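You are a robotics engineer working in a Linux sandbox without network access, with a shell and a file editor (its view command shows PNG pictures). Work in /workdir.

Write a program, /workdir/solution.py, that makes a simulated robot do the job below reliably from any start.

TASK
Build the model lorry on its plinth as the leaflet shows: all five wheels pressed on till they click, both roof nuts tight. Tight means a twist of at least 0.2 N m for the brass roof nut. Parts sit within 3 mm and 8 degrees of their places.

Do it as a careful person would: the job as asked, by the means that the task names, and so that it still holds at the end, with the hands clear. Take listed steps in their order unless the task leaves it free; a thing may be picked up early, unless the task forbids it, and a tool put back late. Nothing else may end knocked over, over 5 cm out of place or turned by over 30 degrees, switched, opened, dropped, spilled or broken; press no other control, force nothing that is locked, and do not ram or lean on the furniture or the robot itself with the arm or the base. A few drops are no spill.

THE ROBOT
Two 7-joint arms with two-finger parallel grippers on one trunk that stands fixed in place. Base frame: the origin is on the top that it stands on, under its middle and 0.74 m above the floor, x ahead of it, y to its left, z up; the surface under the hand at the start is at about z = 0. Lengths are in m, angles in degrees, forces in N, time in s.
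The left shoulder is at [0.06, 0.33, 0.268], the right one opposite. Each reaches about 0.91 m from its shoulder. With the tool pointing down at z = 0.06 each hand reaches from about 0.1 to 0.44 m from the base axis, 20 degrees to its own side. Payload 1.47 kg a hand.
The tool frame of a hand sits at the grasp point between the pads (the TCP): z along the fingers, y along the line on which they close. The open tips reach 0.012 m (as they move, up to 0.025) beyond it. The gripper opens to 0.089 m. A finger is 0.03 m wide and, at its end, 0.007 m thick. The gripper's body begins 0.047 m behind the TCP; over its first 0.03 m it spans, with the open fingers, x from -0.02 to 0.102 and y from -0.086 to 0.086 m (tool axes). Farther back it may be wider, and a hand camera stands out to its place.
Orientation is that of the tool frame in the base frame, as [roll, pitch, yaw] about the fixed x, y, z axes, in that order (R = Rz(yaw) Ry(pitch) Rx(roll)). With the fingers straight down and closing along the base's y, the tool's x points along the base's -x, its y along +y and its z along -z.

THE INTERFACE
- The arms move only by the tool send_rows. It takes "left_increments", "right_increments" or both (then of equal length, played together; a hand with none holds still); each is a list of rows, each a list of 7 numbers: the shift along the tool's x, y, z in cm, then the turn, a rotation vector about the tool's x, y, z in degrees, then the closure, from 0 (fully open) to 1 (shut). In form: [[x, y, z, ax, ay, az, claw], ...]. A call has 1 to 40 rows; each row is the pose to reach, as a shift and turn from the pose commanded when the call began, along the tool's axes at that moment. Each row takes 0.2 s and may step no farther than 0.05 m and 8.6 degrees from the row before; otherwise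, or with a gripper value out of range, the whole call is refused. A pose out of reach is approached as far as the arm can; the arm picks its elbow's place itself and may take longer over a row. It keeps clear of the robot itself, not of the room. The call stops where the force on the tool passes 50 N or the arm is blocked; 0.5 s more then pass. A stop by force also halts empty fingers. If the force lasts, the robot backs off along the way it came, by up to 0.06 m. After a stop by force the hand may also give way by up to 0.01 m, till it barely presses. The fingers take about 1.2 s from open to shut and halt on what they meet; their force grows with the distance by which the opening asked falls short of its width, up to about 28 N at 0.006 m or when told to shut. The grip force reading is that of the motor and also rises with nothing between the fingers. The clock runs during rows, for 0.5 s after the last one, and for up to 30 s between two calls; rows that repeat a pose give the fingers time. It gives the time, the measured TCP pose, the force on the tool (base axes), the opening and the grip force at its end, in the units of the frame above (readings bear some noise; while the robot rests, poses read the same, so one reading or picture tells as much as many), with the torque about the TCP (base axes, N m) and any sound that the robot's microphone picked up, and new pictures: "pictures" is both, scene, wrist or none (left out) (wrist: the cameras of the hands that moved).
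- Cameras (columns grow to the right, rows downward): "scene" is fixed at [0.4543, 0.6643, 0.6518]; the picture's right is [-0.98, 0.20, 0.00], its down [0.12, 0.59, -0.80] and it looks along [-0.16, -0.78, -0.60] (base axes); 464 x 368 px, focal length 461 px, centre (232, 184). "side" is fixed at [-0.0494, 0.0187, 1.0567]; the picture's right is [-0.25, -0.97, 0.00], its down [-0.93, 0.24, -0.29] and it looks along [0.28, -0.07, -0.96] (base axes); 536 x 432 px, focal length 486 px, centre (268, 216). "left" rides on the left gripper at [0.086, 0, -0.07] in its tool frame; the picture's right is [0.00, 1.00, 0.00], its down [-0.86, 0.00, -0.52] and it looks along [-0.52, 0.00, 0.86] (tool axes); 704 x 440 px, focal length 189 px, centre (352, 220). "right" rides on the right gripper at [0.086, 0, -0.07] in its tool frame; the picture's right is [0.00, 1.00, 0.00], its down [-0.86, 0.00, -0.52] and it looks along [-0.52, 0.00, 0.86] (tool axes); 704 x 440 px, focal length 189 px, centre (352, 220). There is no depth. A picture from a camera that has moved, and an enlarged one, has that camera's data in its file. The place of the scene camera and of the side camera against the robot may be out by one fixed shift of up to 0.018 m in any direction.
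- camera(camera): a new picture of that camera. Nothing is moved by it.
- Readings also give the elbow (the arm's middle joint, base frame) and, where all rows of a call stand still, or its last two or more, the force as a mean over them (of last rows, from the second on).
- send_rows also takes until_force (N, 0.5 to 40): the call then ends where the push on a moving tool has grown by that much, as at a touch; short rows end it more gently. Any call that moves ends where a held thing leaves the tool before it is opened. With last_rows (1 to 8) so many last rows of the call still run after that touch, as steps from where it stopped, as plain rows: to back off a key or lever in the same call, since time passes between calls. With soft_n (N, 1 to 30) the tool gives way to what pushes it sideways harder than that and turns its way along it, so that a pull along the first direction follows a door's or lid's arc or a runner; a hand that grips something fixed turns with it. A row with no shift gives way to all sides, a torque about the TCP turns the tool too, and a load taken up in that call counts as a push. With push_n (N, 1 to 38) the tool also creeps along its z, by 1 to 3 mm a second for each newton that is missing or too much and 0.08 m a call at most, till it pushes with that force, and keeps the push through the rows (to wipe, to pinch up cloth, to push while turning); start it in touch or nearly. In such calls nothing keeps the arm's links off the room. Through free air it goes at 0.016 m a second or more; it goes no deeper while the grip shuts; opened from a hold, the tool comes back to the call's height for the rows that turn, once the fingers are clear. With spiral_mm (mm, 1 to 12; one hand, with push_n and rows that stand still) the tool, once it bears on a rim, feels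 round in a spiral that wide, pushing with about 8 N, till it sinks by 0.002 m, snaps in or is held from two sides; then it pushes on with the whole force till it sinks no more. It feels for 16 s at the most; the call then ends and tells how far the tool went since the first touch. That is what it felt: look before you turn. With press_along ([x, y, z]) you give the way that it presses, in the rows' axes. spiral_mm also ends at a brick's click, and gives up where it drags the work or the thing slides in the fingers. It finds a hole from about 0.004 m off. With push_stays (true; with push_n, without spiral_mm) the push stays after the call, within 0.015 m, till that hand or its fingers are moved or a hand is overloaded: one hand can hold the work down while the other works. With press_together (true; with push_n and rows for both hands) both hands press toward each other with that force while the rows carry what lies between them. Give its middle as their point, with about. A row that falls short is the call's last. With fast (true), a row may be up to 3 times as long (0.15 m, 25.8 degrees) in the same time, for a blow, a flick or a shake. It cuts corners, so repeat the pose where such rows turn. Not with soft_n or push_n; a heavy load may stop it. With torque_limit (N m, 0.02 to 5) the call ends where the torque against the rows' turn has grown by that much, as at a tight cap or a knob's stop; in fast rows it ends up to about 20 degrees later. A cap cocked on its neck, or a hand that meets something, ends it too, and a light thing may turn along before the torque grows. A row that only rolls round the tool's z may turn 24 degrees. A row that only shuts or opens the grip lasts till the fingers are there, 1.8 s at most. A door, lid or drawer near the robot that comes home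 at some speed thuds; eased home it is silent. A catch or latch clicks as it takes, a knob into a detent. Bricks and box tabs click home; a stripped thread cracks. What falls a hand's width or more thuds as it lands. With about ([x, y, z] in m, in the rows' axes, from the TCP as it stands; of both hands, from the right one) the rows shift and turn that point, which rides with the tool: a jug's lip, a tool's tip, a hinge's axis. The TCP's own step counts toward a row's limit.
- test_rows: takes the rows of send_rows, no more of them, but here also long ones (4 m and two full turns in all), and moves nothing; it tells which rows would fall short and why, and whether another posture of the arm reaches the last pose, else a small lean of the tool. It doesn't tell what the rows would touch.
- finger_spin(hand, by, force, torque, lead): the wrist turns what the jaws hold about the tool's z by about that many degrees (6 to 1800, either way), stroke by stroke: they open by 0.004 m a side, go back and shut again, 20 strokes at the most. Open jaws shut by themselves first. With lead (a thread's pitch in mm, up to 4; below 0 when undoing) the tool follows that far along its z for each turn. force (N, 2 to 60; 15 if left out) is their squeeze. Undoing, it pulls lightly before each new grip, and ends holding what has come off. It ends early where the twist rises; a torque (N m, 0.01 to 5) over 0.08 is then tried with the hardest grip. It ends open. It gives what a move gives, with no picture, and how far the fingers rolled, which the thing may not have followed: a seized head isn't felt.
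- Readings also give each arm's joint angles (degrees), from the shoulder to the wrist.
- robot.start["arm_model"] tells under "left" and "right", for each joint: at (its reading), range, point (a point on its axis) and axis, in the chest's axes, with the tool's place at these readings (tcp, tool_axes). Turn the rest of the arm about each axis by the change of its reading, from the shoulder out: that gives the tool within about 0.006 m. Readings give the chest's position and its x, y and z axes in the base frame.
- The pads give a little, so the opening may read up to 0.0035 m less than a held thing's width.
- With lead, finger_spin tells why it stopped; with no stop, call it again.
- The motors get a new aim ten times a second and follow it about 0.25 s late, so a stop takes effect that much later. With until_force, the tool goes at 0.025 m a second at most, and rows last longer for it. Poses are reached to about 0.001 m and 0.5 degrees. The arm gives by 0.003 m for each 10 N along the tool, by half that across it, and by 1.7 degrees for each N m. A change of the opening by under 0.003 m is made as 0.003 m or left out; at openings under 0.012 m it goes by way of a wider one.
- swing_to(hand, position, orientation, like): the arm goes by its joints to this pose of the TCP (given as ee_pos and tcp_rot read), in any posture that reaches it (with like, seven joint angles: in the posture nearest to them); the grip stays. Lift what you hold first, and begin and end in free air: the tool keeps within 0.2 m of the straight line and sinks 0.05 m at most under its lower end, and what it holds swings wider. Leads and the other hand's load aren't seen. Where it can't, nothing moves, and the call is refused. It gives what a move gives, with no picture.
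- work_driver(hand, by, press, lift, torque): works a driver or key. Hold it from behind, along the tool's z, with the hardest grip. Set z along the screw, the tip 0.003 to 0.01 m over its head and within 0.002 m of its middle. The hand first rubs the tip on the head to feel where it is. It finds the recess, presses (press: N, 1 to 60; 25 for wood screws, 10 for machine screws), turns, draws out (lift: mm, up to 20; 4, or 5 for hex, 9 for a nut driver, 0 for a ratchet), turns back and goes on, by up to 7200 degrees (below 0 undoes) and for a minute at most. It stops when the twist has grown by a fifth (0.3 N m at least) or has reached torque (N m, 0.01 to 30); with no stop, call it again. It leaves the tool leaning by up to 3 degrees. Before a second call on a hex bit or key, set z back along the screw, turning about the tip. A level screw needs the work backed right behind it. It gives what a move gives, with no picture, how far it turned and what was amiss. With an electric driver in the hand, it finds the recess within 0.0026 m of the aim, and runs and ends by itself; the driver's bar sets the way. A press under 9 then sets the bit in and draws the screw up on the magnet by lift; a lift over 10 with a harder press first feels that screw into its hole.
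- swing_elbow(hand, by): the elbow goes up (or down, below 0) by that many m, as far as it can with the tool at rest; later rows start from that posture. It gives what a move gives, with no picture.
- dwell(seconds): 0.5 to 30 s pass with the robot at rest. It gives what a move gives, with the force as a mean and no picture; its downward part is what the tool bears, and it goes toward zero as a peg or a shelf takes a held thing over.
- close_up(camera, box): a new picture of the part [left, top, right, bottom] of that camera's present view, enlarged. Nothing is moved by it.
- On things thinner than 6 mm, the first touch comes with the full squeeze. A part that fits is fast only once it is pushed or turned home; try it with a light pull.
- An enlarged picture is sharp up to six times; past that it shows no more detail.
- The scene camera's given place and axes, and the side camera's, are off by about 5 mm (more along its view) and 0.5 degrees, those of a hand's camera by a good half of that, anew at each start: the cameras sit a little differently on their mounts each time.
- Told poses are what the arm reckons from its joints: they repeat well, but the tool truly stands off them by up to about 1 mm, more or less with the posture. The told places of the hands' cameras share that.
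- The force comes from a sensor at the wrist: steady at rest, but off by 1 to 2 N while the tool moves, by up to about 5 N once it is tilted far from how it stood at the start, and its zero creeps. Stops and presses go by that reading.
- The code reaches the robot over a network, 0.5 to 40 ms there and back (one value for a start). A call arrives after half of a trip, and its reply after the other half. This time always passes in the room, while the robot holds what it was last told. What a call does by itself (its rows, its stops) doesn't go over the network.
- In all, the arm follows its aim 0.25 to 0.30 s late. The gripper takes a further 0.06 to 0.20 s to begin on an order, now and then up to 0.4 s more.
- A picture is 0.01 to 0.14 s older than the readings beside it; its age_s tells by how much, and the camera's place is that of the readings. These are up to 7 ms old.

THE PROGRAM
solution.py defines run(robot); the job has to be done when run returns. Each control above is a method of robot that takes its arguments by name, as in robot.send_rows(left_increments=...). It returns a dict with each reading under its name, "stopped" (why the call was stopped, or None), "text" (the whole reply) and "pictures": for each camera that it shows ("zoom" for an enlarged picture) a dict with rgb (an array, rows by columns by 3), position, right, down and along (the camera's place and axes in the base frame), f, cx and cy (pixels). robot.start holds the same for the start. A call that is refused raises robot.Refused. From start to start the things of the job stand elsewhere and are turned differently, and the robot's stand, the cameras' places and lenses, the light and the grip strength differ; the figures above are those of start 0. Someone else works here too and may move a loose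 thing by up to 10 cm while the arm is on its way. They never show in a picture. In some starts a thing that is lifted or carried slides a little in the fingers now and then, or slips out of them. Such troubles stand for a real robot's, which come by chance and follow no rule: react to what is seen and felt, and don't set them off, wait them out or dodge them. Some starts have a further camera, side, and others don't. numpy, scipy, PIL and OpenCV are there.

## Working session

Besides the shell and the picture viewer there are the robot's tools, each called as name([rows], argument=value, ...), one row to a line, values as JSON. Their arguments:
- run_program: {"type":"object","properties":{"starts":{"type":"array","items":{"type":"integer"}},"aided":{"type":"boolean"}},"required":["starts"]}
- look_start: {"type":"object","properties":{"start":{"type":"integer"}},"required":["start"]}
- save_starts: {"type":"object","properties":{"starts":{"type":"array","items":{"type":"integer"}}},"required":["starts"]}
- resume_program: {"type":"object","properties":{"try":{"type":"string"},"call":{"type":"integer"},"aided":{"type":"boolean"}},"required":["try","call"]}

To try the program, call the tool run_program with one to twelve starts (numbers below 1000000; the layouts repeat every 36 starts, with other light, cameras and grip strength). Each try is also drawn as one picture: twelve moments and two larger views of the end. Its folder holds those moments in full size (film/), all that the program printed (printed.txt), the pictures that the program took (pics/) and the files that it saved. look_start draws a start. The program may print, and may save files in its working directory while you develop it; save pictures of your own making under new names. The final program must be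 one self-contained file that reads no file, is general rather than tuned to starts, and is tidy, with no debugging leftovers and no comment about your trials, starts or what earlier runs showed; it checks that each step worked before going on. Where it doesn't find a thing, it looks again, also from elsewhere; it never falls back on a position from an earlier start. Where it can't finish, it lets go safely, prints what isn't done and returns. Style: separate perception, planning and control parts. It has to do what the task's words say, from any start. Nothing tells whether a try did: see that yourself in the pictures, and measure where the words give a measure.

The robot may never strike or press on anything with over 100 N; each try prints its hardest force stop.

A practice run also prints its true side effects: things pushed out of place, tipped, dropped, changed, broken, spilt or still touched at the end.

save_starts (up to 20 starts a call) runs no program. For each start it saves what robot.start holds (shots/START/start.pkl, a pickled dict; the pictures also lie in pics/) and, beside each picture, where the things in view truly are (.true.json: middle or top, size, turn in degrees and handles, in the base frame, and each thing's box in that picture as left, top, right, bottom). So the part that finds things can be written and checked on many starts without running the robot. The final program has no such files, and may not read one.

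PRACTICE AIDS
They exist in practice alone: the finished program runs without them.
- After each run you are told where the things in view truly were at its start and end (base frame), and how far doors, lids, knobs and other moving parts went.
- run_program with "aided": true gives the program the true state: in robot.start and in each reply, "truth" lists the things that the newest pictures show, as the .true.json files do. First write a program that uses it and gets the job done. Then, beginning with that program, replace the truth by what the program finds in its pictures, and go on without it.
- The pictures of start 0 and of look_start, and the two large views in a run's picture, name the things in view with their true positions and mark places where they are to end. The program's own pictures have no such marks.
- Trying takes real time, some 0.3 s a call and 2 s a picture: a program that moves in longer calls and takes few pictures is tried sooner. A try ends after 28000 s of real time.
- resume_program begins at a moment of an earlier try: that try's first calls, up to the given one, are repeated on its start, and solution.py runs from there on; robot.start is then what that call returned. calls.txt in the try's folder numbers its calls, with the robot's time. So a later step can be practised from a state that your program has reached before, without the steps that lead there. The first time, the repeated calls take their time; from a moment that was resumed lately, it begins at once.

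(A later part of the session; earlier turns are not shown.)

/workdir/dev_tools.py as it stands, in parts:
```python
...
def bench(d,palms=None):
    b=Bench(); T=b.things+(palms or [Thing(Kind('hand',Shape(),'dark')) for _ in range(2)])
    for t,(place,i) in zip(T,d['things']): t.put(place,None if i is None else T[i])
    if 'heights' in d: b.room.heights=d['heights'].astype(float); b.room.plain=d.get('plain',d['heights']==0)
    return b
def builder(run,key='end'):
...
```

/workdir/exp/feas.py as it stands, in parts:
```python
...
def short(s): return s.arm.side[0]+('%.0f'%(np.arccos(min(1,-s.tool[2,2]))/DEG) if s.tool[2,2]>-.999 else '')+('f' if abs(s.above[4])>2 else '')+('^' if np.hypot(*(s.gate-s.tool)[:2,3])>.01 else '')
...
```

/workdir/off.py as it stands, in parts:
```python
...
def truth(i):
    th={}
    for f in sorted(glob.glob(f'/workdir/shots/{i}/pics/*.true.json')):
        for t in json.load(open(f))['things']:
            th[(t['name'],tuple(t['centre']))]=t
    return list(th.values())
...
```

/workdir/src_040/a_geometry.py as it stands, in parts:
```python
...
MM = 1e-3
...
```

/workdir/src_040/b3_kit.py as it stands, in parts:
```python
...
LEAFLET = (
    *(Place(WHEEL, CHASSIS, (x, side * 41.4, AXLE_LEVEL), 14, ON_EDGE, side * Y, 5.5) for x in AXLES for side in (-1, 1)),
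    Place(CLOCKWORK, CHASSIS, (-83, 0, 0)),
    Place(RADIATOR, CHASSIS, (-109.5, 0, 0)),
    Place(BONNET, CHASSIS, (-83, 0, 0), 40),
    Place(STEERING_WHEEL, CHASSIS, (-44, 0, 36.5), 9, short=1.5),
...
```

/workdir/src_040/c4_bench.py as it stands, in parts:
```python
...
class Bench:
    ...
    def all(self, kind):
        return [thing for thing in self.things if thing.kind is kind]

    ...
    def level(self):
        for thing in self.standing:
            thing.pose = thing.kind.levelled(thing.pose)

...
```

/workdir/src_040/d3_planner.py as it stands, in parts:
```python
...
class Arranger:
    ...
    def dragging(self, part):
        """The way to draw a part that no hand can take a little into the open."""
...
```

```bash
cd /workdir; cat src/c4_bench.py src/c2_search.py
```

```text
# How far a pose may be off what is known of it: shifts and turns.
LOOSE = np.array([4 * MM, 4 * MM, 0.6 * MM, 0.4 * DEG, 0.4 * DEG, 5 * DEG])
SEATED = np.array([1.5 * MM, 1.5 * MM, 2.5 * MM, 2 * DEG, 2 * DEG, 3 * DEG])
ASKEW = np.array([2 * MM, 2 * MM, 2.5 * MM, 8 * DEG, 8 * DEG, 8 * DEG])
PINNED = np.array([0.5 * MM, 0.5 * MM, 0.3 * MM, 0.2 * DEG, 0.2 * DEG, 0.8 * DEG])
GRIPPED = np.array([0.6 * MM, 0.3 * MM, 0.7 * MM, 0.4 * DEG, 0.5 * DEG, 0.4 * DEG])
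SLIPPED = np.array([3 * MM, 0.4 * MM, 6 * MM, 1 * DEG, 12 * DEG, 1 * DEG])


class Bench:
    """All that is known of the kit and of the room."""

    def __init__(self):
        self.things = [Thing(kind) for kind in KIT]
        self.room = Room()
        self.chassis = self.all(CHASSIS)[0]
        for slot in SLOTS:
            self.things.append(Thing(slot.kind))
            self.things[-1].put(slot.pose(), self.bearer(slot))

    def all(self, kind):
        return [thing for thing in self.things if thing.kind is kind]

    @property
    def lost(self):
        return [thing for thing in self.things if thing.mounting is None]

    @property
    def fallen(self):
        """The lost parts that may lie any way up."""
        return [thing for thing in self.lost if thing.stray]

    @property
    def placed(self):
        return [thing for thing in self.things if thing.root.mounting is not None]

    @property
    def standing(self):
        return [thing for thing in self.placed if thing.bearer is None]

    def bearer(self, place):
        return self.all(place.bearer)[0] if place.bearer else None

    def where(self, place, out=0.0):
        return self.bearer(place).pose @ place.pose(out) if place.bearer else place.pose(out)

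    def goal(self, place, part, out=0.0):
        """A part's pose so far out of a place, turned as little as can be from how it is now."""
        return part.kind.nearest(self.where(place, out), part.pose)

    def misfit(self, place, part):
        """How far a part is out along the way into a place, how far off that way, and how far turned."""
        goal = self.goal(place, part)
        way = unit(self.where(place, 1.0)[:3, 3] - goal[:3, 3])
        shift = part.pose[:3, 3] - goal[:3, 3]
        tilt = np.arccos(np.clip(goal[:3, 2] @ part.pose[:3, 2], -1, 1))
        return shift @ way, np.linalg.norm(np.cross(shift, way)), tilt if part.kind.turns > 2 else gap(goal, part.pose)[1]

    def occupant(self, place):
        """The part that sits in a place, or that waits there to be made fast."""
        for part in self.bearer(place).load:
            if part.kind is place.kind and part in self.placed:
                out, aside, turned = self.misfit(place, part)
                if -4 * MM < out < (2.8 + 2 * place.short) * MM and aside < 2.8 * MM and turned < (7 + 2.5 * place.short) * DEG:
                    return part
        return None

    @staticmethod
    @contextmanager
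    def supposing(mountings):
        """Take some things to have other mountings for a while; with None, a thing is taken to be away."""
        kept = {thing: thing.mounting for thing in mountings}
        for thing in kept:
            thing.mounting = mountings[thing]
        yield
        for thing in kept:
            thing.mounting = kept[thing]

    def level(self):
        for thing in self.standing:
            thing.pose = thing.kind.levelled(thing.pose)

    def drawn(self, without=()):
        return [(thing.kind.shape, thing.pose) for thing in self.placed if thing not in without]

    def surface(self, near, without=(), within=0.16):
        """Points all over the things round a point."""
        points = np.vstack([np.zeros((0, 3))] + [carry(where, shape.surface) for shape, where in self.drawn(without)
                                                 if np.linalg.norm(where[:3, 3] - near) < within + 2 * shape.radius])
        return points[np.linalg.norm(points - near, axis=1) < within]

    def _stage(self, view, thing):
        """Tell a view what may hide a thing and its load from it."""
        view.blockers = [(*view.hand, -1.5 * MM)] + [
            (shape, where, 0.5 * MM) for shape, where in self.drawn(thing.family)
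            if np.linalg.norm(where[:3, 3] - thing.pose[:3, 3]) < 0.06 + shape.radius + thing.kind.shape.radius]

    def _accept(self, view, thing, fit, needed):
        """Take over a fitted pose if edges, silhouette and colour all bear it out."""
        missing, likeness = view.missing(thing.whole, fit.pose), view.likeness(thing.kind, fit.pose)
        trace("measure", thing, fit, missing, likeness)
        mirrored = 0.3 if thing.kind is CHASSIS and fit.support > 0.4 else 0.02
        discoloured = likeness < 0.15 and fit.support < 0.7 and not thing.load
        if fit.support < needed or missing > 0.002 / thing.whole.radius + mirrored or discoloured:
            return False
        thing.pose = fit.pose
        return True

    def measure(self, view, thing, spread, needed=0.33):
        """Bring a thing's pose up to date from a view. Tells whether it was found near where it was taken to be."""
        self._stage(view, thing)
        shape, guess = thing.whole, thing.pose if thing.bearer else thing.kind.levelled(thing.pose)
        fit = follow(view, shape, guess, spread)
        fit.pose = settle_depth(view, shape, guess, fit.pose, spread)
        return self._accept(view, thing, fit, needed)

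    def reconsider(self, view, part):
        """Try the other ways of lying for which a part may have been mistaken. Tells whether one is clearly better."""
        def rated(guess):
            fit = follow(view, shape, guess, spread)
            where = settle_depth(view, shape, guess, fit.pose, spread)
            return Fit(where, fit.support - view.missing(shape, where), fit.count)

        self._stage(view, part)
        shape, flat = part.kind.shape, part.kind.levelled(part.pose) is not part.pose
        spread = np.maximum(ASKEW, LOOSE)
        guesses = [part.pose @ double for double in part.kind.doubles]
        guesses = [Ground(np.zeros((0, 3)), view.camera[:3, 3]).lodge(shape, guess) for guess in guesses] if flat else guesses
        best = max(map(rated, guesses), key=lambda fit: fit.evidence, default=None)
        trace("reconsider", part.kind.name, best and best.support, rated(part.pose).support)
        if better := best and best.support > 0.4 and best.evidence > 1.12 * rated(part.pose).evidence:
            part.put(best.pose)
        return better

    def shows(self, view, thing, points=50):
        """Whether a view shows enough of a thing, if that is where it is taken to be, to tell."""
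        self._stage(view, thing)
        return len(view.edges(thing.whole, thing.pose)[0]) > points

    def measure_fitted(self, view, part):
        """Find a fitted part within the play of its pins."""
        part.mounting = part.anchor
        self.measure(view, part, PINNED)

    def measure_held(self, view, part):
        """Find a part in the hand: as it was gripped, unless the view clearly shows that it has slid."""
        if not self.shows(view, part, 20):
            return True
        shape, axes, gripped = part.whole, part.bearer.pose[:3, :3], part.bearer.pose @ part.anchor
        ways = [axes[:, 2], *([unit(Z - axes[2, 1] * axes[:, 1])] if axes[2, 2] > -0.9 else [])]
        starts = [shifted(gripped, slide * MM * way) for way in ways for slide in (-8, -4, 4, 8)]
        fit, *rivals = (fit_edges(view, shape, start, GRIPPED, 1.2 * MM, axes) for start in (gripped, *starts))
        if max(each.support for each in (fit, *rivals)) < 0.36:
            rivals.append(track(view, shape, gripped, SLIPPED, axes))
        best = max(rivals, key=lambda rival: rival.support)
        if best.support < fit.support + 0.05:
            return self._accept(view, part, fit, 0.3)
        if found := self._accept(view, part, best, 0.35):
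            part.anchor = part.mounting
        return found

    def forget_moved(self, view):
        """Give up the poses of things where a wide view shows the bare table instead. Tells which."""
        moved = []
        for thing in self.standing:
            core = view.core(thing.whole, thing.pose, 5 * MM)
            if np.count_nonzero(core & view.open_table) > max(0.015 * np.count_nonzero(core), 12):
                trace("forgot", thing.kind.name)
                thing.mark()
                thing.lose()
                moved.append(thing)
        return moved

    def _foreign(self, view):
        """The patches of a view that neither the table nor known things account for, each with what may hide more of it."""
        hidden = view.covered(self.drawn() + [view.hand], 3 * MM)
        return [(patch, hidden) for patch in find_patches(view, ~view.bare & ~hidden)]

    def _tinged(self, view, kind):
        """The same for patches of a kind's colours, also before things of other colours, that border on what is known."""
        alike = [thing for thing in self.placed if set(thing.kind.colours.split()) & set(kind.colours.split())]
        hidden = view.covered([(thing.kind.shape, thing.pose) for thing in alike if thing is not self.chassis] + [view.hand], 2 * MM)
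        if self.chassis in alike:
            hidden |= view.covered([(CHASSIS.shape, self.chassis.pose)], 2 * MM) & ~view.core(draw_deck(), self.chassis.pose, MM)
        known = ndimage.binary_dilation(view.open_table | view.covered(self.drawn(), 0), iterations=4)
        labels, _ = ndimage.label(ndimage.binary_closing(view.showing(kind), iterations=2))
        joined = {}
        for patch in find_patches(view, view.showing(kind) & ~hidden):
            if (patch & known).any():
                label = np.bincount(labels[patch]).argmax()
                joined[label] = joined.get(label, False) | patch
        return [(patch, hidden & (view.showing(kind) | view.fingers)) for patch in joined.values()]

    def _framed(self, view, patches, largest):
        """For those patches of a wide view that are not too large or too far off, points that frame them."""
        for patch, _ in patches:
            pixels = np.argwhere(patch)[:, ::-1]
            middle, size = (pixels.min(0) + pixels.max(0)) / 2, np.ptp(pixels, axis=0)
            spot = view.on_level(middle, 0.01)
            if size.max() * view.pixel_size(spot) < largest and unit(spot - view.camera[:3, 3])[2] < -0.55:
                yield view.camera[:3, 3] + view.rays(middle + np.outer([-1, 1], 0.62 * size + 5))

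    def strangers(self, view):
        """Frames round what may be things not yet known."""
        return list(self._framed(view, self._foreign(view), 0.45))

    def signs(self, view, kind):
        """Frames round what may be a fallen part of a kind."""
        return list(self._framed(view, self._tinged(view, kind) + self._foreign(view), 2.8 * kind.shape.radius))

    def explains(self, view, point):
        """Whether a known thing covers the pixel of a point."""
        column, row = np.rint(view.project(point)).astype(int)
        return view.covered(self.drawn(), 2 * MM)[row, column]

    def identify(self, view):
        """Give a pose to each lost thing that a close view clearly shows. One lost since the start is upright."""
        view.blockers = [(*view.hand, -1.5 * MM)]
        for patch, hidden in self._foreign(view):
            fits = {}
            for kind, thing in {thing.kind: thing for thing in self.lost}.items():
                if view.showing(kind)[patch].mean() > 0.15 and unit(view.rays(centroid(patch)))[2] < -0.5:
                    rests = kind.rests if thing in self.fallen else kind.rests[:1]
                    fits[thing] = recognise(view, patch, hidden, thing.whole, rests)
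            trace("identify", fits)
            *_, second, first = sorted([0.3, 0, *(fit.support for fit in fits.values())])
            best = max(fits, key=lambda thing: fits[thing].support, default=None)
            if first > 0.55 or first > 0.3 and second <= max(0.3, 0.6 * first) and best not in self.fallen:
                best.put(fits[best].pose)

    def rummage(self, view, part):
        """Give a pose to a fallen part if a close view shows it, on or against whatever it may be.

        Among other people's things it takes more to be convinced, and most of all if the part seems to stand tilted.
        """
        view.blockers = [(*view.hand, -1.5 * MM)] + [(shape, where, 2 * MM) for shape, where in self.drawn()]
        ground = Ground(self.surface(view.on_level(view.size / 2, 0.02), within=0.25), view.camera[:3, 3])
        for patch, hidden in self._tinged(view, part.kind) + self._foreign(view):
            area = patch.sum() * view.pixel_size(view.on_level(centroid(patch), 0.02)) ** 2
            if 0.2 < area / part.kind.shape.radius**2 < 4.5 and view.showing(part.kind)[patch].mean() > 0.25:
                fit = recognise_askew(view, patch, hidden, part.kind, ground)
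                trace("identify", {part: fit})
                bare = self.room.was_bare(carry(fit.pose, part.kind.shape.middle), ground.eye)
                tilted = part.kind.unlike(fit.pose[2, :3, None], [rest[2, :3, None] for rest in part.kind.rests], 12 * DEG)
                if fit.support > (0.45 if bare else 0.8 if tilted else 0.66):
                    return part.put(fit.pose)

    def map_room(self, view):
        self.room.carve(view, view.open_table | view.covered(self.drawn(), 5 * MM) & ~view.covered([view.hand], 0))
        for thing in self.standing:
            self.room.clear(thing.corners, 0.025)


def trace(*details):
    pass


ON_TABLE = np.array([5 * MM, 5 * MM, 0.5 * MM, 0.1 * DEG, 0.1 * DEG, 8 * DEG])
ON_THINGS = np.array([4 * MM, 4 * MM, 4 * MM, 10 * DEG, 10 * DEG, 10 * DEG])


def find_patches(view, solid):
    """The whole patches that some pixels of a view make up, less thin cords."""
    scale = view.pixel_size(view.on_level(view.size / 2, 0))
    brush = cv2.getStructuringElement(cv2.MORPH_ELLIPSE, (1 + 2 * int(np.clip(3.2 * MM / scale, 2, 12)),) * 2)
    holes, _ = ndimage.label(~solid)
    solid = solid | (np.bincount(holes.ravel()) * scale**2 < (9 * MM) ** 2)[holes]
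    labels, count = ndimage.label(cv2.morphologyEx(solid.astype(np.uint8), cv2.MORPH_OPEN, brush))
    cut = np.r_[labels[0], labels[-1], labels[:, 0], labels[:, -1]]
    patches = [ndimage.binary_fill_holes(labels == label) for label in range(1, count + 1) if label not in cut]
    return [patch for patch in patches if patch.sum() * view.pixel_size(view.on_level(centroid(patch), 0)) ** 2 > (11 * MM) ** 2]


def centroid(mask):
    moments = cv2.moments(mask.astype(np.uint8))
    return np.array([moments["m10"], moments["m01"]]) / max(moments["m00"], 1)


def overlap(first, second):
    return np.count_nonzero(first & second) / max(np.count_nonzero(first | second), 1)


class Ground:
    """The table with some things on it, as the heights on which a part that an eye sees may have come to lie."""

    CELL = 4 * MM

    def __init__(self, points, eye):
        self.eye = eye
        self.corner = points[:, :2].min(0, initial=1) - 5 * self.CELL
        cells = np.rint((points[:, :2] - self.corner) / self.CELL).astype(int)
        heights = np.zeros(cells.max(0, initial=0) + 6)
        np.maximum.at(heights, tuple(cells.T), points[:, 2])
        self.heights = ndimage.grey_erosion(ndimage.grey_closing(heights, 2), 3)
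        self.hooks = ndimage.grey_dilation(heights, 3)

    def _rises(self, shape, where):
        """The way to the eye, and how far up it a shape is clear of the ground, and of all that it might hang on."""
        points = carry(where, shape.surface[::1 + len(shape.surface) // 100])
        sight = self.eye - carry(where, shape.middle)
        rises = np.arange(66) * 2 * MM - carry(where, shape.corners)[:, 2].min()
        x, y, z = np.moveaxis(points + rises[:, None, None] * sight / sight[2], -1, 0)
        cells = tuple(np.clip(np.rint((each - low) / self.CELL).astype(int), 0, count - 1)
                      for each, low, count in zip((x, y), self.corner, self.heights.shape))
        return sight / sight[2], *(rises[(z > heights[cells] - MM).all(1).argmax()] for heights in (self.heights, self.hooks))

    def perches(self, shape, where):
        """The poses on a line of sight at which a shape may have come to rest."""
        way, lowest, highest = self._rises(shape, where)
        return [shifted(where, rise * way) for rise in np.arange(lowest, highest + MM, 0.02)]

    def lodge(self, shape, where):
        """A pose slid along the line of sight, as little as will do, to where something may bear it."""
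        way, lowest, highest = self._rises(shape, where)
        return shifted(where, np.clip(0, lowest, highest) * way)


def laid(view, pixel, shape, rest, yaw):
    """A shape's pose with its middle at a pixel, resting in a given way and turned by an angle."""
    middle = carry(rest, shape.middle)
    return pose(view.on_level(pixel, middle[2]), turn(Z, yaw)) @ pose(-middle) @ rest


def nudged(view, shape, where, pixels):
    """A pose shifted on the level by so many pixels."""
    middle = carry(where, shape.middle)
    return shifted(where, view.on_level(view.project(middle) + pixels, middle[2]) - middle)


def match_outline(view, patch, hidden, shape, rest, yaws, shrink=3):
    """The places and turns at which a shape, resting in a given way, covers a patch best, each with how well."""
    small, seen, aim = patch[::shrink, ::shrink], ~hidden[::shrink, ::shrink], centroid(patch)
    poses, scores = [], []
    for yaw in np.linspace(0, 2 * np.pi, yaws, endpoint=False):
        where = laid(view, aim, shape, rest, yaw)
        drawn = view.silhouette(shape, where, shrink) & seen
        if not 0.3 < drawn.sum() / max(small.sum(), 1) < 3:
            return []
        poses.append(nudged(view, shape, where, aim - centroid(drawn) * shrink))
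        scores.append(overlap(view.silhouette(shape, poses[-1], shrink) & seen, small))
    scores = np.array(scores)
    peaks = (scores >= ndimage.maximum_filter1d(scores, max(yaws // 8, 3), mode="wrap")) & (scores > 0.55)
    return [Fit(poses[index], scores[index]) for index in np.argsort(-scores) if peaks[index]][:4]


def match_askew(view, patch, hidden, shape, rest, ground, shrink=4, reach=18):
    """For each turn and each likely height of a shape in an attitude, where it covers a patch best, and how well."""
    small, seen = (np.pad(mask[::shrink, ::shrink], reach).astype(np.float32) for mask in (patch, ~hidden))
    aim = centroid(patch)
    for yaw in np.arange(0, 360, 15) * DEG:
        for where in ground.perches(shape, laid(view, aim, shape, rest, yaw)):
            drawn = view.silhouette(shape, where, shrink).astype(np.uint8)
            left, top, width, height = cv2.boundingRect(drawn)
            if width:
                stamp = drawn[top:top + height, left:left + width].astype(np.float32)
                common, shown = (cv2.matchTemplate(mask[top:top + height + 2 * reach, left:left + width + 2 * reach],
                                                   stamp, cv2.TM_CCORR) for mask in (small, seen))
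                _, score, _, spot = cv2.minMaxLoc(common / (shown + small.sum() - common + 0.1 * (stamp.sum() - shown)))
                yield Fit(nudged(view, shape, where, np.subtract(spot, reach) * shrink), score)


def recognise(view, patch, hidden, shape, rests):
    """The pose on the table at which a shape explains a patch best, scored by its edges and by its silhouette."""
    def judge(guess, enough):
        fit = track(view, shape, guess, ON_TABLE, reach=max(4 * MM, 0.06 * shape.radius), enough=enough)
        fit.pose = slid(guess, fit.pose)
        drawn = view.silhouette(shape, fit.pose)
        shown = drawn.any() and np.mean(hidden[drawn]) < 0.25
        return Fit(fit.pose, shown * fit.support * overlap(drawn & ~hidden, patch) ** 2)

    yaws = int(np.clip(shape.radius / MM, 24, 90))
    fits = [judge(guess.pose, 0) for rest in rests for guess in match_outline(view, patch, hidden, shape, rest, yaws)]
    fits += [judge(fit.pose, 0.7) for fit in fits if fit.support > 0.25 and shape.radius > 0.06]
    return max(fits, key=lambda fit: fit.support, default=Fit(np.eye(4), 0.0))


def recognise_askew(view, patch, hidden, kind, ground):
    """The same for a part in any attitude, lying on or against other things."""
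    def judge(guess, enough):
        fit = track(view, kind.shape, ground.lodge(kind.shape, guess), ON_THINGS, reach=4 * MM, enough=enough)
        where = ground.lodge(kind.shape, fit.pose)
        cover = overlap(view.silhouette(kind.shape, where) & ~hidden, patch)
        sound = view.missing(kind.shape, where) < 0.06 and view.likeness(kind, where) > 0.3
        return Fit(where, sound * fit.support * min(fit.count / 80, 1) * min(cover / 0.75, 1), fit.count)

    def best(fits, count):
        return sorted(fits, key=lambda fit: -fit.evidence)[:count]

    def varied(fits, count):
        chosen = []
        for fit in best((fit for fit in fits if fit.support > 0.5), 8 * count):
            if kind.unlike(fit.pose[:3, :3].T, [other[:3, :3].T for other in chosen], 10 * DEG):
                chosen.append(fit.pose)
        return chosen[:count]

    matches = [list(match_askew(view, patch, hidden, kind.shape, rest, ground)) for rest in kind.attitudes]
    guesses = varied(itertools.chain(*matches), 30) + [guess for fits in matches[:len(kind.rests)] for guess in varied(fits, 4)]
    fits = best([judge(guess, 0) for guess in guesses], 4)
    return best([Fit(np.eye(4), 0.0), *fits, *(judge(fit.pose, 0.75) for fit in fits if fit.support > 0.25)], 1)[0]
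```

```bash
cd /workdir; export OMP_NUM_THREADS=1; cat exp/show.py; timeout 300 python -m exp.show 040_start312 505 511 516 522 530 540 543 549 584 721 737 776; sed -n '/^def draw_board/,/^def draw_roof/p;/^def draw_rack/,/^def /p' src/b1_shapes.py
```

```text
"""show.py run call.. : the pictures of those calls with the state that held AFTER measuring (next view's state) or before (-b)"""
from lab import *
import dev_tools as D
args=[a for a in sys.argv[1:] if not a.startswith('-')]; run=args[0]; calls=[int(a) for a in args[1:]]
V=views(run,lambda d:not calls or d['call'] in calls); ims=[]
for v in V:
    if calls and v.d['call'] not in calls: continue
    im=(255*(bgr(v)/255.)**.75).astype(np.uint8)
    if '-n' not in sys.argv:
        palms=[Thing(Kind('hand',Shape(),'dark')) for _ in range(2)]; b=D.bench(v.d['state'],palms)
        for t in b.placed:
            b._stage(v,t); overlay(im,v,t.kind.shape,t.pose)
    if '-m' in sys.argv: im[~v.filled]//=3
    cv2.putText(im,str(v.d['call']),(3,14),0,.5,(0,255,255)); ims.append(im)
tile(ims,2 if len(ims)>1 else 1)
def draw_board(columns):
    half = columns * PITCH / 2
    shape = Shape(1.0)
    shape.box((-half, half), (-0.75, 0.75), (0, 25.3), trim=2.5)
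    for side in (-1, 1):
        shape.rod((side * (half - PITCH), 0, 0), 3.3, (0, 23.6))
        shape.rod((side * (half - PITCH), 0, 0), 2, (-10, 0), rims=(False, False))
        for x, z in itertools.product(grid(columns), 12.7 + grid(2)):
            shape.ring((x, side * 0.75, z), 2.1, axis=1)
    return shape


def draw_roof():
def draw_rack(half_x, half_y, height):
    shape = Shape(1.5)
    shape.box((-half_x, half_x), (-half_y, half_y), (0, height), trim=3)
    return shape
```

View /workdir/v/m.png

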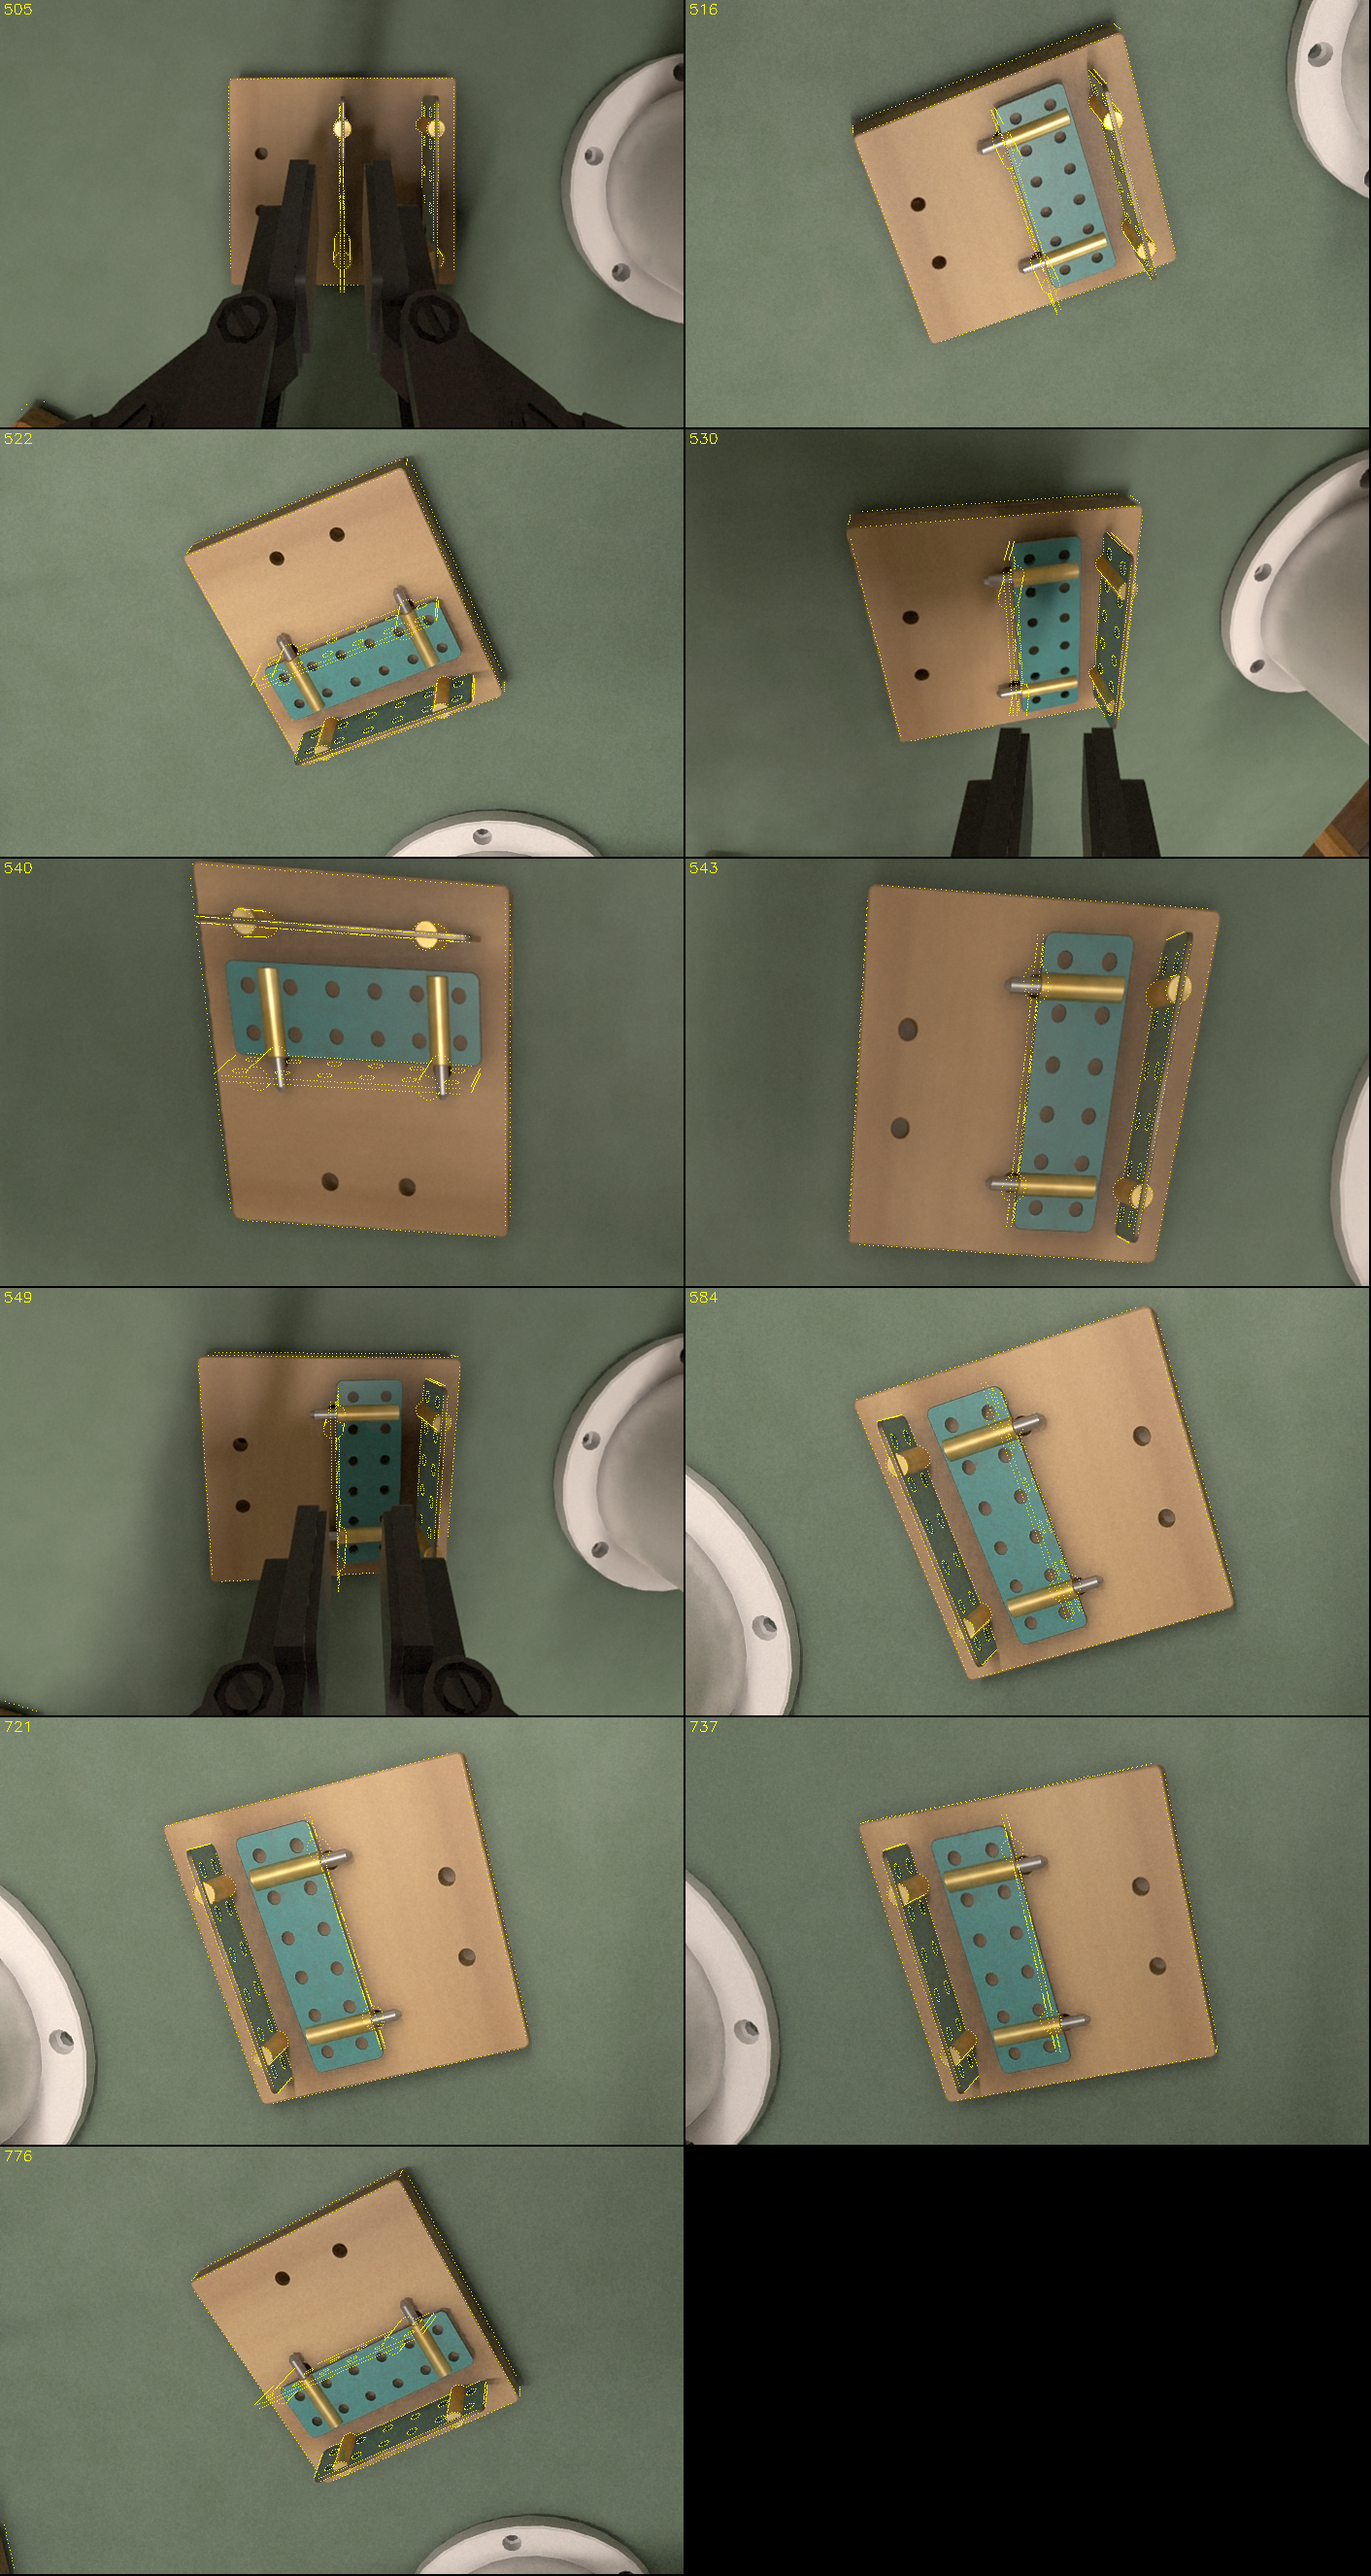

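```bash
cd /workdir; export OMP_NUM_THREADS=1; cat src/c1_edges.py | sed -n 1,135p; sed -n '/^def draw_clockwork/,/^def draw_bonnet/p' src/b1_shapes.py; python - <<'E'
from off import truth
for x in truth(25): print(x['name'],[round(v,3) for v in x['centre']],round(x['yaw']))
E
cat > exp/w313.py <<'E'
from lab import *
import dev_tools as D
from exp.feas import short
b=D.builder('040_start313'); b.bench.level()
step=LEAFLET[4]; part=b.bench.all(step.kind)[0]
print(part.pose)
for s in (0,5,10,15):
    b.reach.slack=s*MM
    d=b.arranger.dragging(part)
    print(s, d and (short(d.stand),d.stand.cost,d.way,d.stand.tool))
E
timeout 500 python -m exp.w313
```

```text
# ======================================================================================
# Perception
# ======================================================================================

EDGE_BIAS = 0.25 * MM

# The table top as a camera usually shows it: the logarithms of green over red and over blue, and of green.
TABLE_TINT = np.array([0.21, 0.17])
TABLE_LIGHT = 4.7
HUES = {"teal": 50 * DEG, "purple": 160 * DEG, "red": -134 * DEG, "yellow": -70 * DEG}


class View:
    """A picture with the pose of its camera (x right, y down, z along), the hand in it and what blocks it."""

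    def __init__(self, rgb, camera, focal, centre, hand):
        self.rgb = rgb
        self.camera = camera
        self.focal = focal
        self.centre = np.asarray(centre, float)
        self.hand = hand
        self.blockers = []
        self.size = np.array(rgb.shape[1::-1])
        self.tone = np.log(rgb.astype(np.float32) + 25)

    def project(self, points):
        local = carry(inverse(self.camera), points)
        depth = np.maximum(local[..., 2:], 1e-3)
        return self.centre + self.focal * local[..., :2] / depth

    def inside(self, pixels, border=0):
        return ((pixels >= border) & (pixels <= self.size - 1 - border)).all(-1)

    def rays(self, pixels):
        flat = (np.asarray(pixels, float) - self.centre) / self.focal
        return np.concatenate([flat, np.ones(flat.shape[:-1] + (1,))], -1) @ self.camera[:3, :3].T

    def on_level(self, pixels, height):
        rays = self.rays(pixels)
        return self.camera[:3, 3] + rays * (height - self.camera[2, 3]) / np.minimum(rays[..., 2:], -1e-6)

    def pixel_size(self, point):
        return carry(inverse(self.camera), point)[2] / self.focal

    @cached_property
    def fingers(self):
        """Which pixels the hand itself may take up."""
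        return self.covered([self.hand], 3 * MM)

    @cached_property
    def against_table(self):
        """How each pixel differs from the green table top in hue, in richness and in light."""
        tone = np.log(cv2.GaussianBlur(self.rgb.astype(np.float32), (0, 0), 1.0) + 4)
        light = tone[..., 1]
        tint = light[..., None] - tone[..., ::2]
        samples, levels = tint[::3, ::3].reshape(-1, 2), light[::3, ::3].ravel()
        greenish = (samples.sum(1) > 0.24) & (levels > 3.4) & ~self.fingers[::3, ::3].ravel()
        green, level = TABLE_TINT, TABLE_LIGHT
        for width in (0.1, 0.07, 0.05, 0.04, 0.04):
            weights = np.r_[greenish * np.exp(-0.5 * ((samples - green) ** 2).sum(1) / width**2), 20]
            green = np.average(np.vstack([samples, TABLE_TINT]), 0, weights)
            level = np.average(np.r_[levels, TABLE_LIGHT], 0, weights)
        tint = tint - green
        return tint @ unit(TABLE_TINT[::-1] * [1, -1]), tint @ unit(TABLE_TINT), light - level

    @cached_property
    def bare(self):
        """Which pixels show the bare table top."""
        hue, richness, light = self.against_table
        stray = np.hypot(hue / 0.075, richness / np.where(richness > 0, 0.16, 0.11))
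        return ndimage.binary_opening((stray < 1) & (light > -1.2) & (light < 0.55), np.ones((3, 3)))

    @cached_property
    def filled(self):
        """Which pixels show anything but the table top, small holes in things included."""
        return ndimage.binary_fill_holes(~self.bare)

    @cached_property
    def _colours(self):
        hue, richness, light = self.against_table
        richness = richness + np.linalg.norm(TABLE_TINT)
        angle, strength = np.arctan2(hue, richness), np.hypot(hue, richness)
        masks = {name: (strength > 0.15) & (np.abs(wrap(angle - middle)) < 33 * DEG) for name, middle in HUES.items()}
        masks["dark"] = (strength < 0.17 - 0.3 * np.minimum(light + 0.7, 0)) & (light < 0.3)
        masks["pale"] = (strength < 0.3) & (richness < 0.2) & (light > 0.1) & ~masks["purple"]
        return masks

    def showing(self, kind):
        """Which pixels show one of a kind's colours."""
        return np.any([self._colours[name] for name in kind.colours.split()], 0)

    @cached_property
    def open_table(self):
        """The wide, even stretches of bare table top: no look-alike with an edge round it counts."""
        hue, _, light = self.against_table
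        even = (np.abs(hue) < 0.05) & (ndimage.gaussian_gradient_magnitude(light, 0.8) < 0.035)
        labels, _ = ndimage.label(ndimage.binary_opening(self.bare & even, np.ones((3, 3))))
        return ndimage.binary_dilation((labels > 0) & (np.bincount(labels.ravel())[labels] > 2500)) & self.bare

    def silhouette(self, shape, where, shrink=1):
        """The pixels that a shape covers, in a picture made smaller by a whole factor."""
        canvas = np.zeros((self.size[::-1] + shrink - 1) // shrink, np.uint8)
        pixels = np.clip(self.project(carry(where, shape.corners)) / shrink, -4000, 4000)
        for hull in np.split(np.rint(pixels * 16).astype(np.int32), np.cumsum([len(h) for h in shape.hulls])[:-1]):
            cv2.fillConvexPoly(canvas, cv2.convexHull(hull), 1, shift=4)
        return canvas.astype(bool)

    def covered(self, drawn, margin):
        """The pixels that some shapes cover or come near to."""
        mask = np.zeros(self.size[::-1], np.uint8)
        for shape, where in drawn:
            width = 1 + 2 * int(np.ceil(margin / max(self.pixel_size(where[:3, 3]), 0.15 * MM)))
            mask |= cv2.dilate(self.silhouette(shape, where).astype(np.uint8), np.ones((width, width), np.uint8))
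        return mask > 0

    def core(self, shape, where, margin):
        """The pixels well within a shape's silhouette."""
        width = 1 + 2 * int(np.ceil(margin / max(self.pixel_size(where[:3, 3]), 0.15 * MM)))
        return cv2.erode(self.silhouette(shape, where).astype(np.uint8), np.ones((width, width), np.uint8)) > 0

    def missing(self, shape, where):
        """The share of a shape's silhouette in which the bare table top shows instead."""
        core = self.core(shape, where, 1.5 * MM)
        return np.count_nonzero(core & ~self.filled & ~self.fingers) / max(np.count_nonzero(core), 1)

    def blocked(self, points):
        hidden = np.zeros(len(points), bool)
        for shape, where, skin in self.blockers:
            back = inverse(where)
            hidden |= shape.hides(carry(back, points), carry(back, self.camera[:3, 3]), skin)
        return hidden

    def likeness(self, kind, where):
def draw_clockwork():
    """Its shaft and its holes are all that tells its ways of lying apart, so they are drawn twice over."""
    shape = Shape(1.0)
    shape.box((-16.9, 16.9), (-16.9, 16.9), (22.4, 24), trim=3)
    shape.box((-16.9, 16.9), (-16.9, 16.9), (0, 1.6), trim=3)
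    shape.rod((0, 0, 0), 13, (3, 20), rims=(False, False))
    for x, y in itertools.product((-13.3, 13.3), repeat=2):
        shape.rod((x, y, 0), 2, (1.6, 22.4), rims=(False, False))
    for _ in range(2):
        shape.rod((0, 0, 0), 2.5, (24, 35.3))
        shape.ring((0, 0, 37), 1.2)
        for x, z in itertools.product((-11, 11), (0, 24)):
            shape.ring((x, 0, z), 2.5)
    return shape


def draw_radiator():
    shape = Shape(1.0)
    shape.box((-5.45, 5.45), (-22, 22), (0, 38), bevel=0.83, trim=1.5)
    shape.rod((0, 0, 0), 3.15, (38, 41.8))
    return shape


def draw_bonnet():
lorry chassis [0.233, 0.074, 0.067] 178
small clockwork unit [0.629, 0.175, 0.019] -2
teal bonnet [0.41, 0.06, 0.016] -7
brass radiator [0.488, 0.359, 0.021] 156
red cab seat [0.502, 0.219, 0.02] -68
cream cab roof [0.306, -0.062, 0.005] 168
wooden load bed [0.283, -0.407, 0.025] -9
teal sideboard [0.159, -0.243, 0.024] -89
teal sideboard [0.195, -0.242, 0.024] -89
cream tailboard [0.231, -0.242, 0.024] -89
lorry wheel [0.224, 0.313, 0.026] -89
lorry wheel [0.226, 0.237, 0.026] -89
lorry wheel [0.27, 0.314, 0.026] -89
lorry wheel [0.272, 0.238, 0.026] -89
steering wheel [0.398, -0.111, 0.005] 139
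brass roof nut [0.161, -0.061, 0.007] -35
[[-0.9998 -0.0221  0.      0.6294]
 [ 0.0221 -0.9998  0.      0.1747]
 [ 0.      0.      1.      0.    ]
 [ 0.      0.      0.      1.    ]]
0 ('l20', np.float64(0.8675150365074096), array([-0.0225,  0.039 ,  0.    ]), array([[-0.7198,  0.6428,  0.262 ,  0.6269],
       [ 0.604 ,  0.766 , -0.2198,  0.183 ],
       [-0.342 ,  0.    , -0.9397,  0.0672],
       [ 0.    ,  0.    ,  0.    ,  1.    ]]))
5 ('l20', np.float64(0.8675150365074096), array([-0.0225,  0.039 ,  0.    ]), array([[-0.7198,  0.6428,  0.262 ,  0.6269],
       [ 0.604 ,  0.766 , -0.2198,  0.183 ],
       [-0.342 ,  0.    , -0.9397,  0.0672],
       [ 0.    ,  0.    ,  0.    ,  1.    ]]))
10 ('l', np.float64(1.0926813475603296), array([-0.0225,  0.039 ,  0.    ]), array([[-0.766 ,  0.6428,  0.    ,  0.6224],
       [ 0.6428,  0.766 ,  0.    ,  0.1867],
       [ 0.    ,  0.    , -1.    ,  0.0636],
       [ 0.    ,  0.    ,  0.    ,  1.    ]]))
15 ('l', np.float64(1.0926813475603296), array([-0.0225,  0.039 ,  0.    ]), array([[-0.766 ,  0.6428,  0.    ,  0.6224],
       [ 0.6428,  0.766 ,  0.    ,  0.1867],
       [ 0.    ,  0.    , -1.    ,  0.0636],
       [ 0.    ,  0.    ,  0.    ,  1.    ]]))
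```

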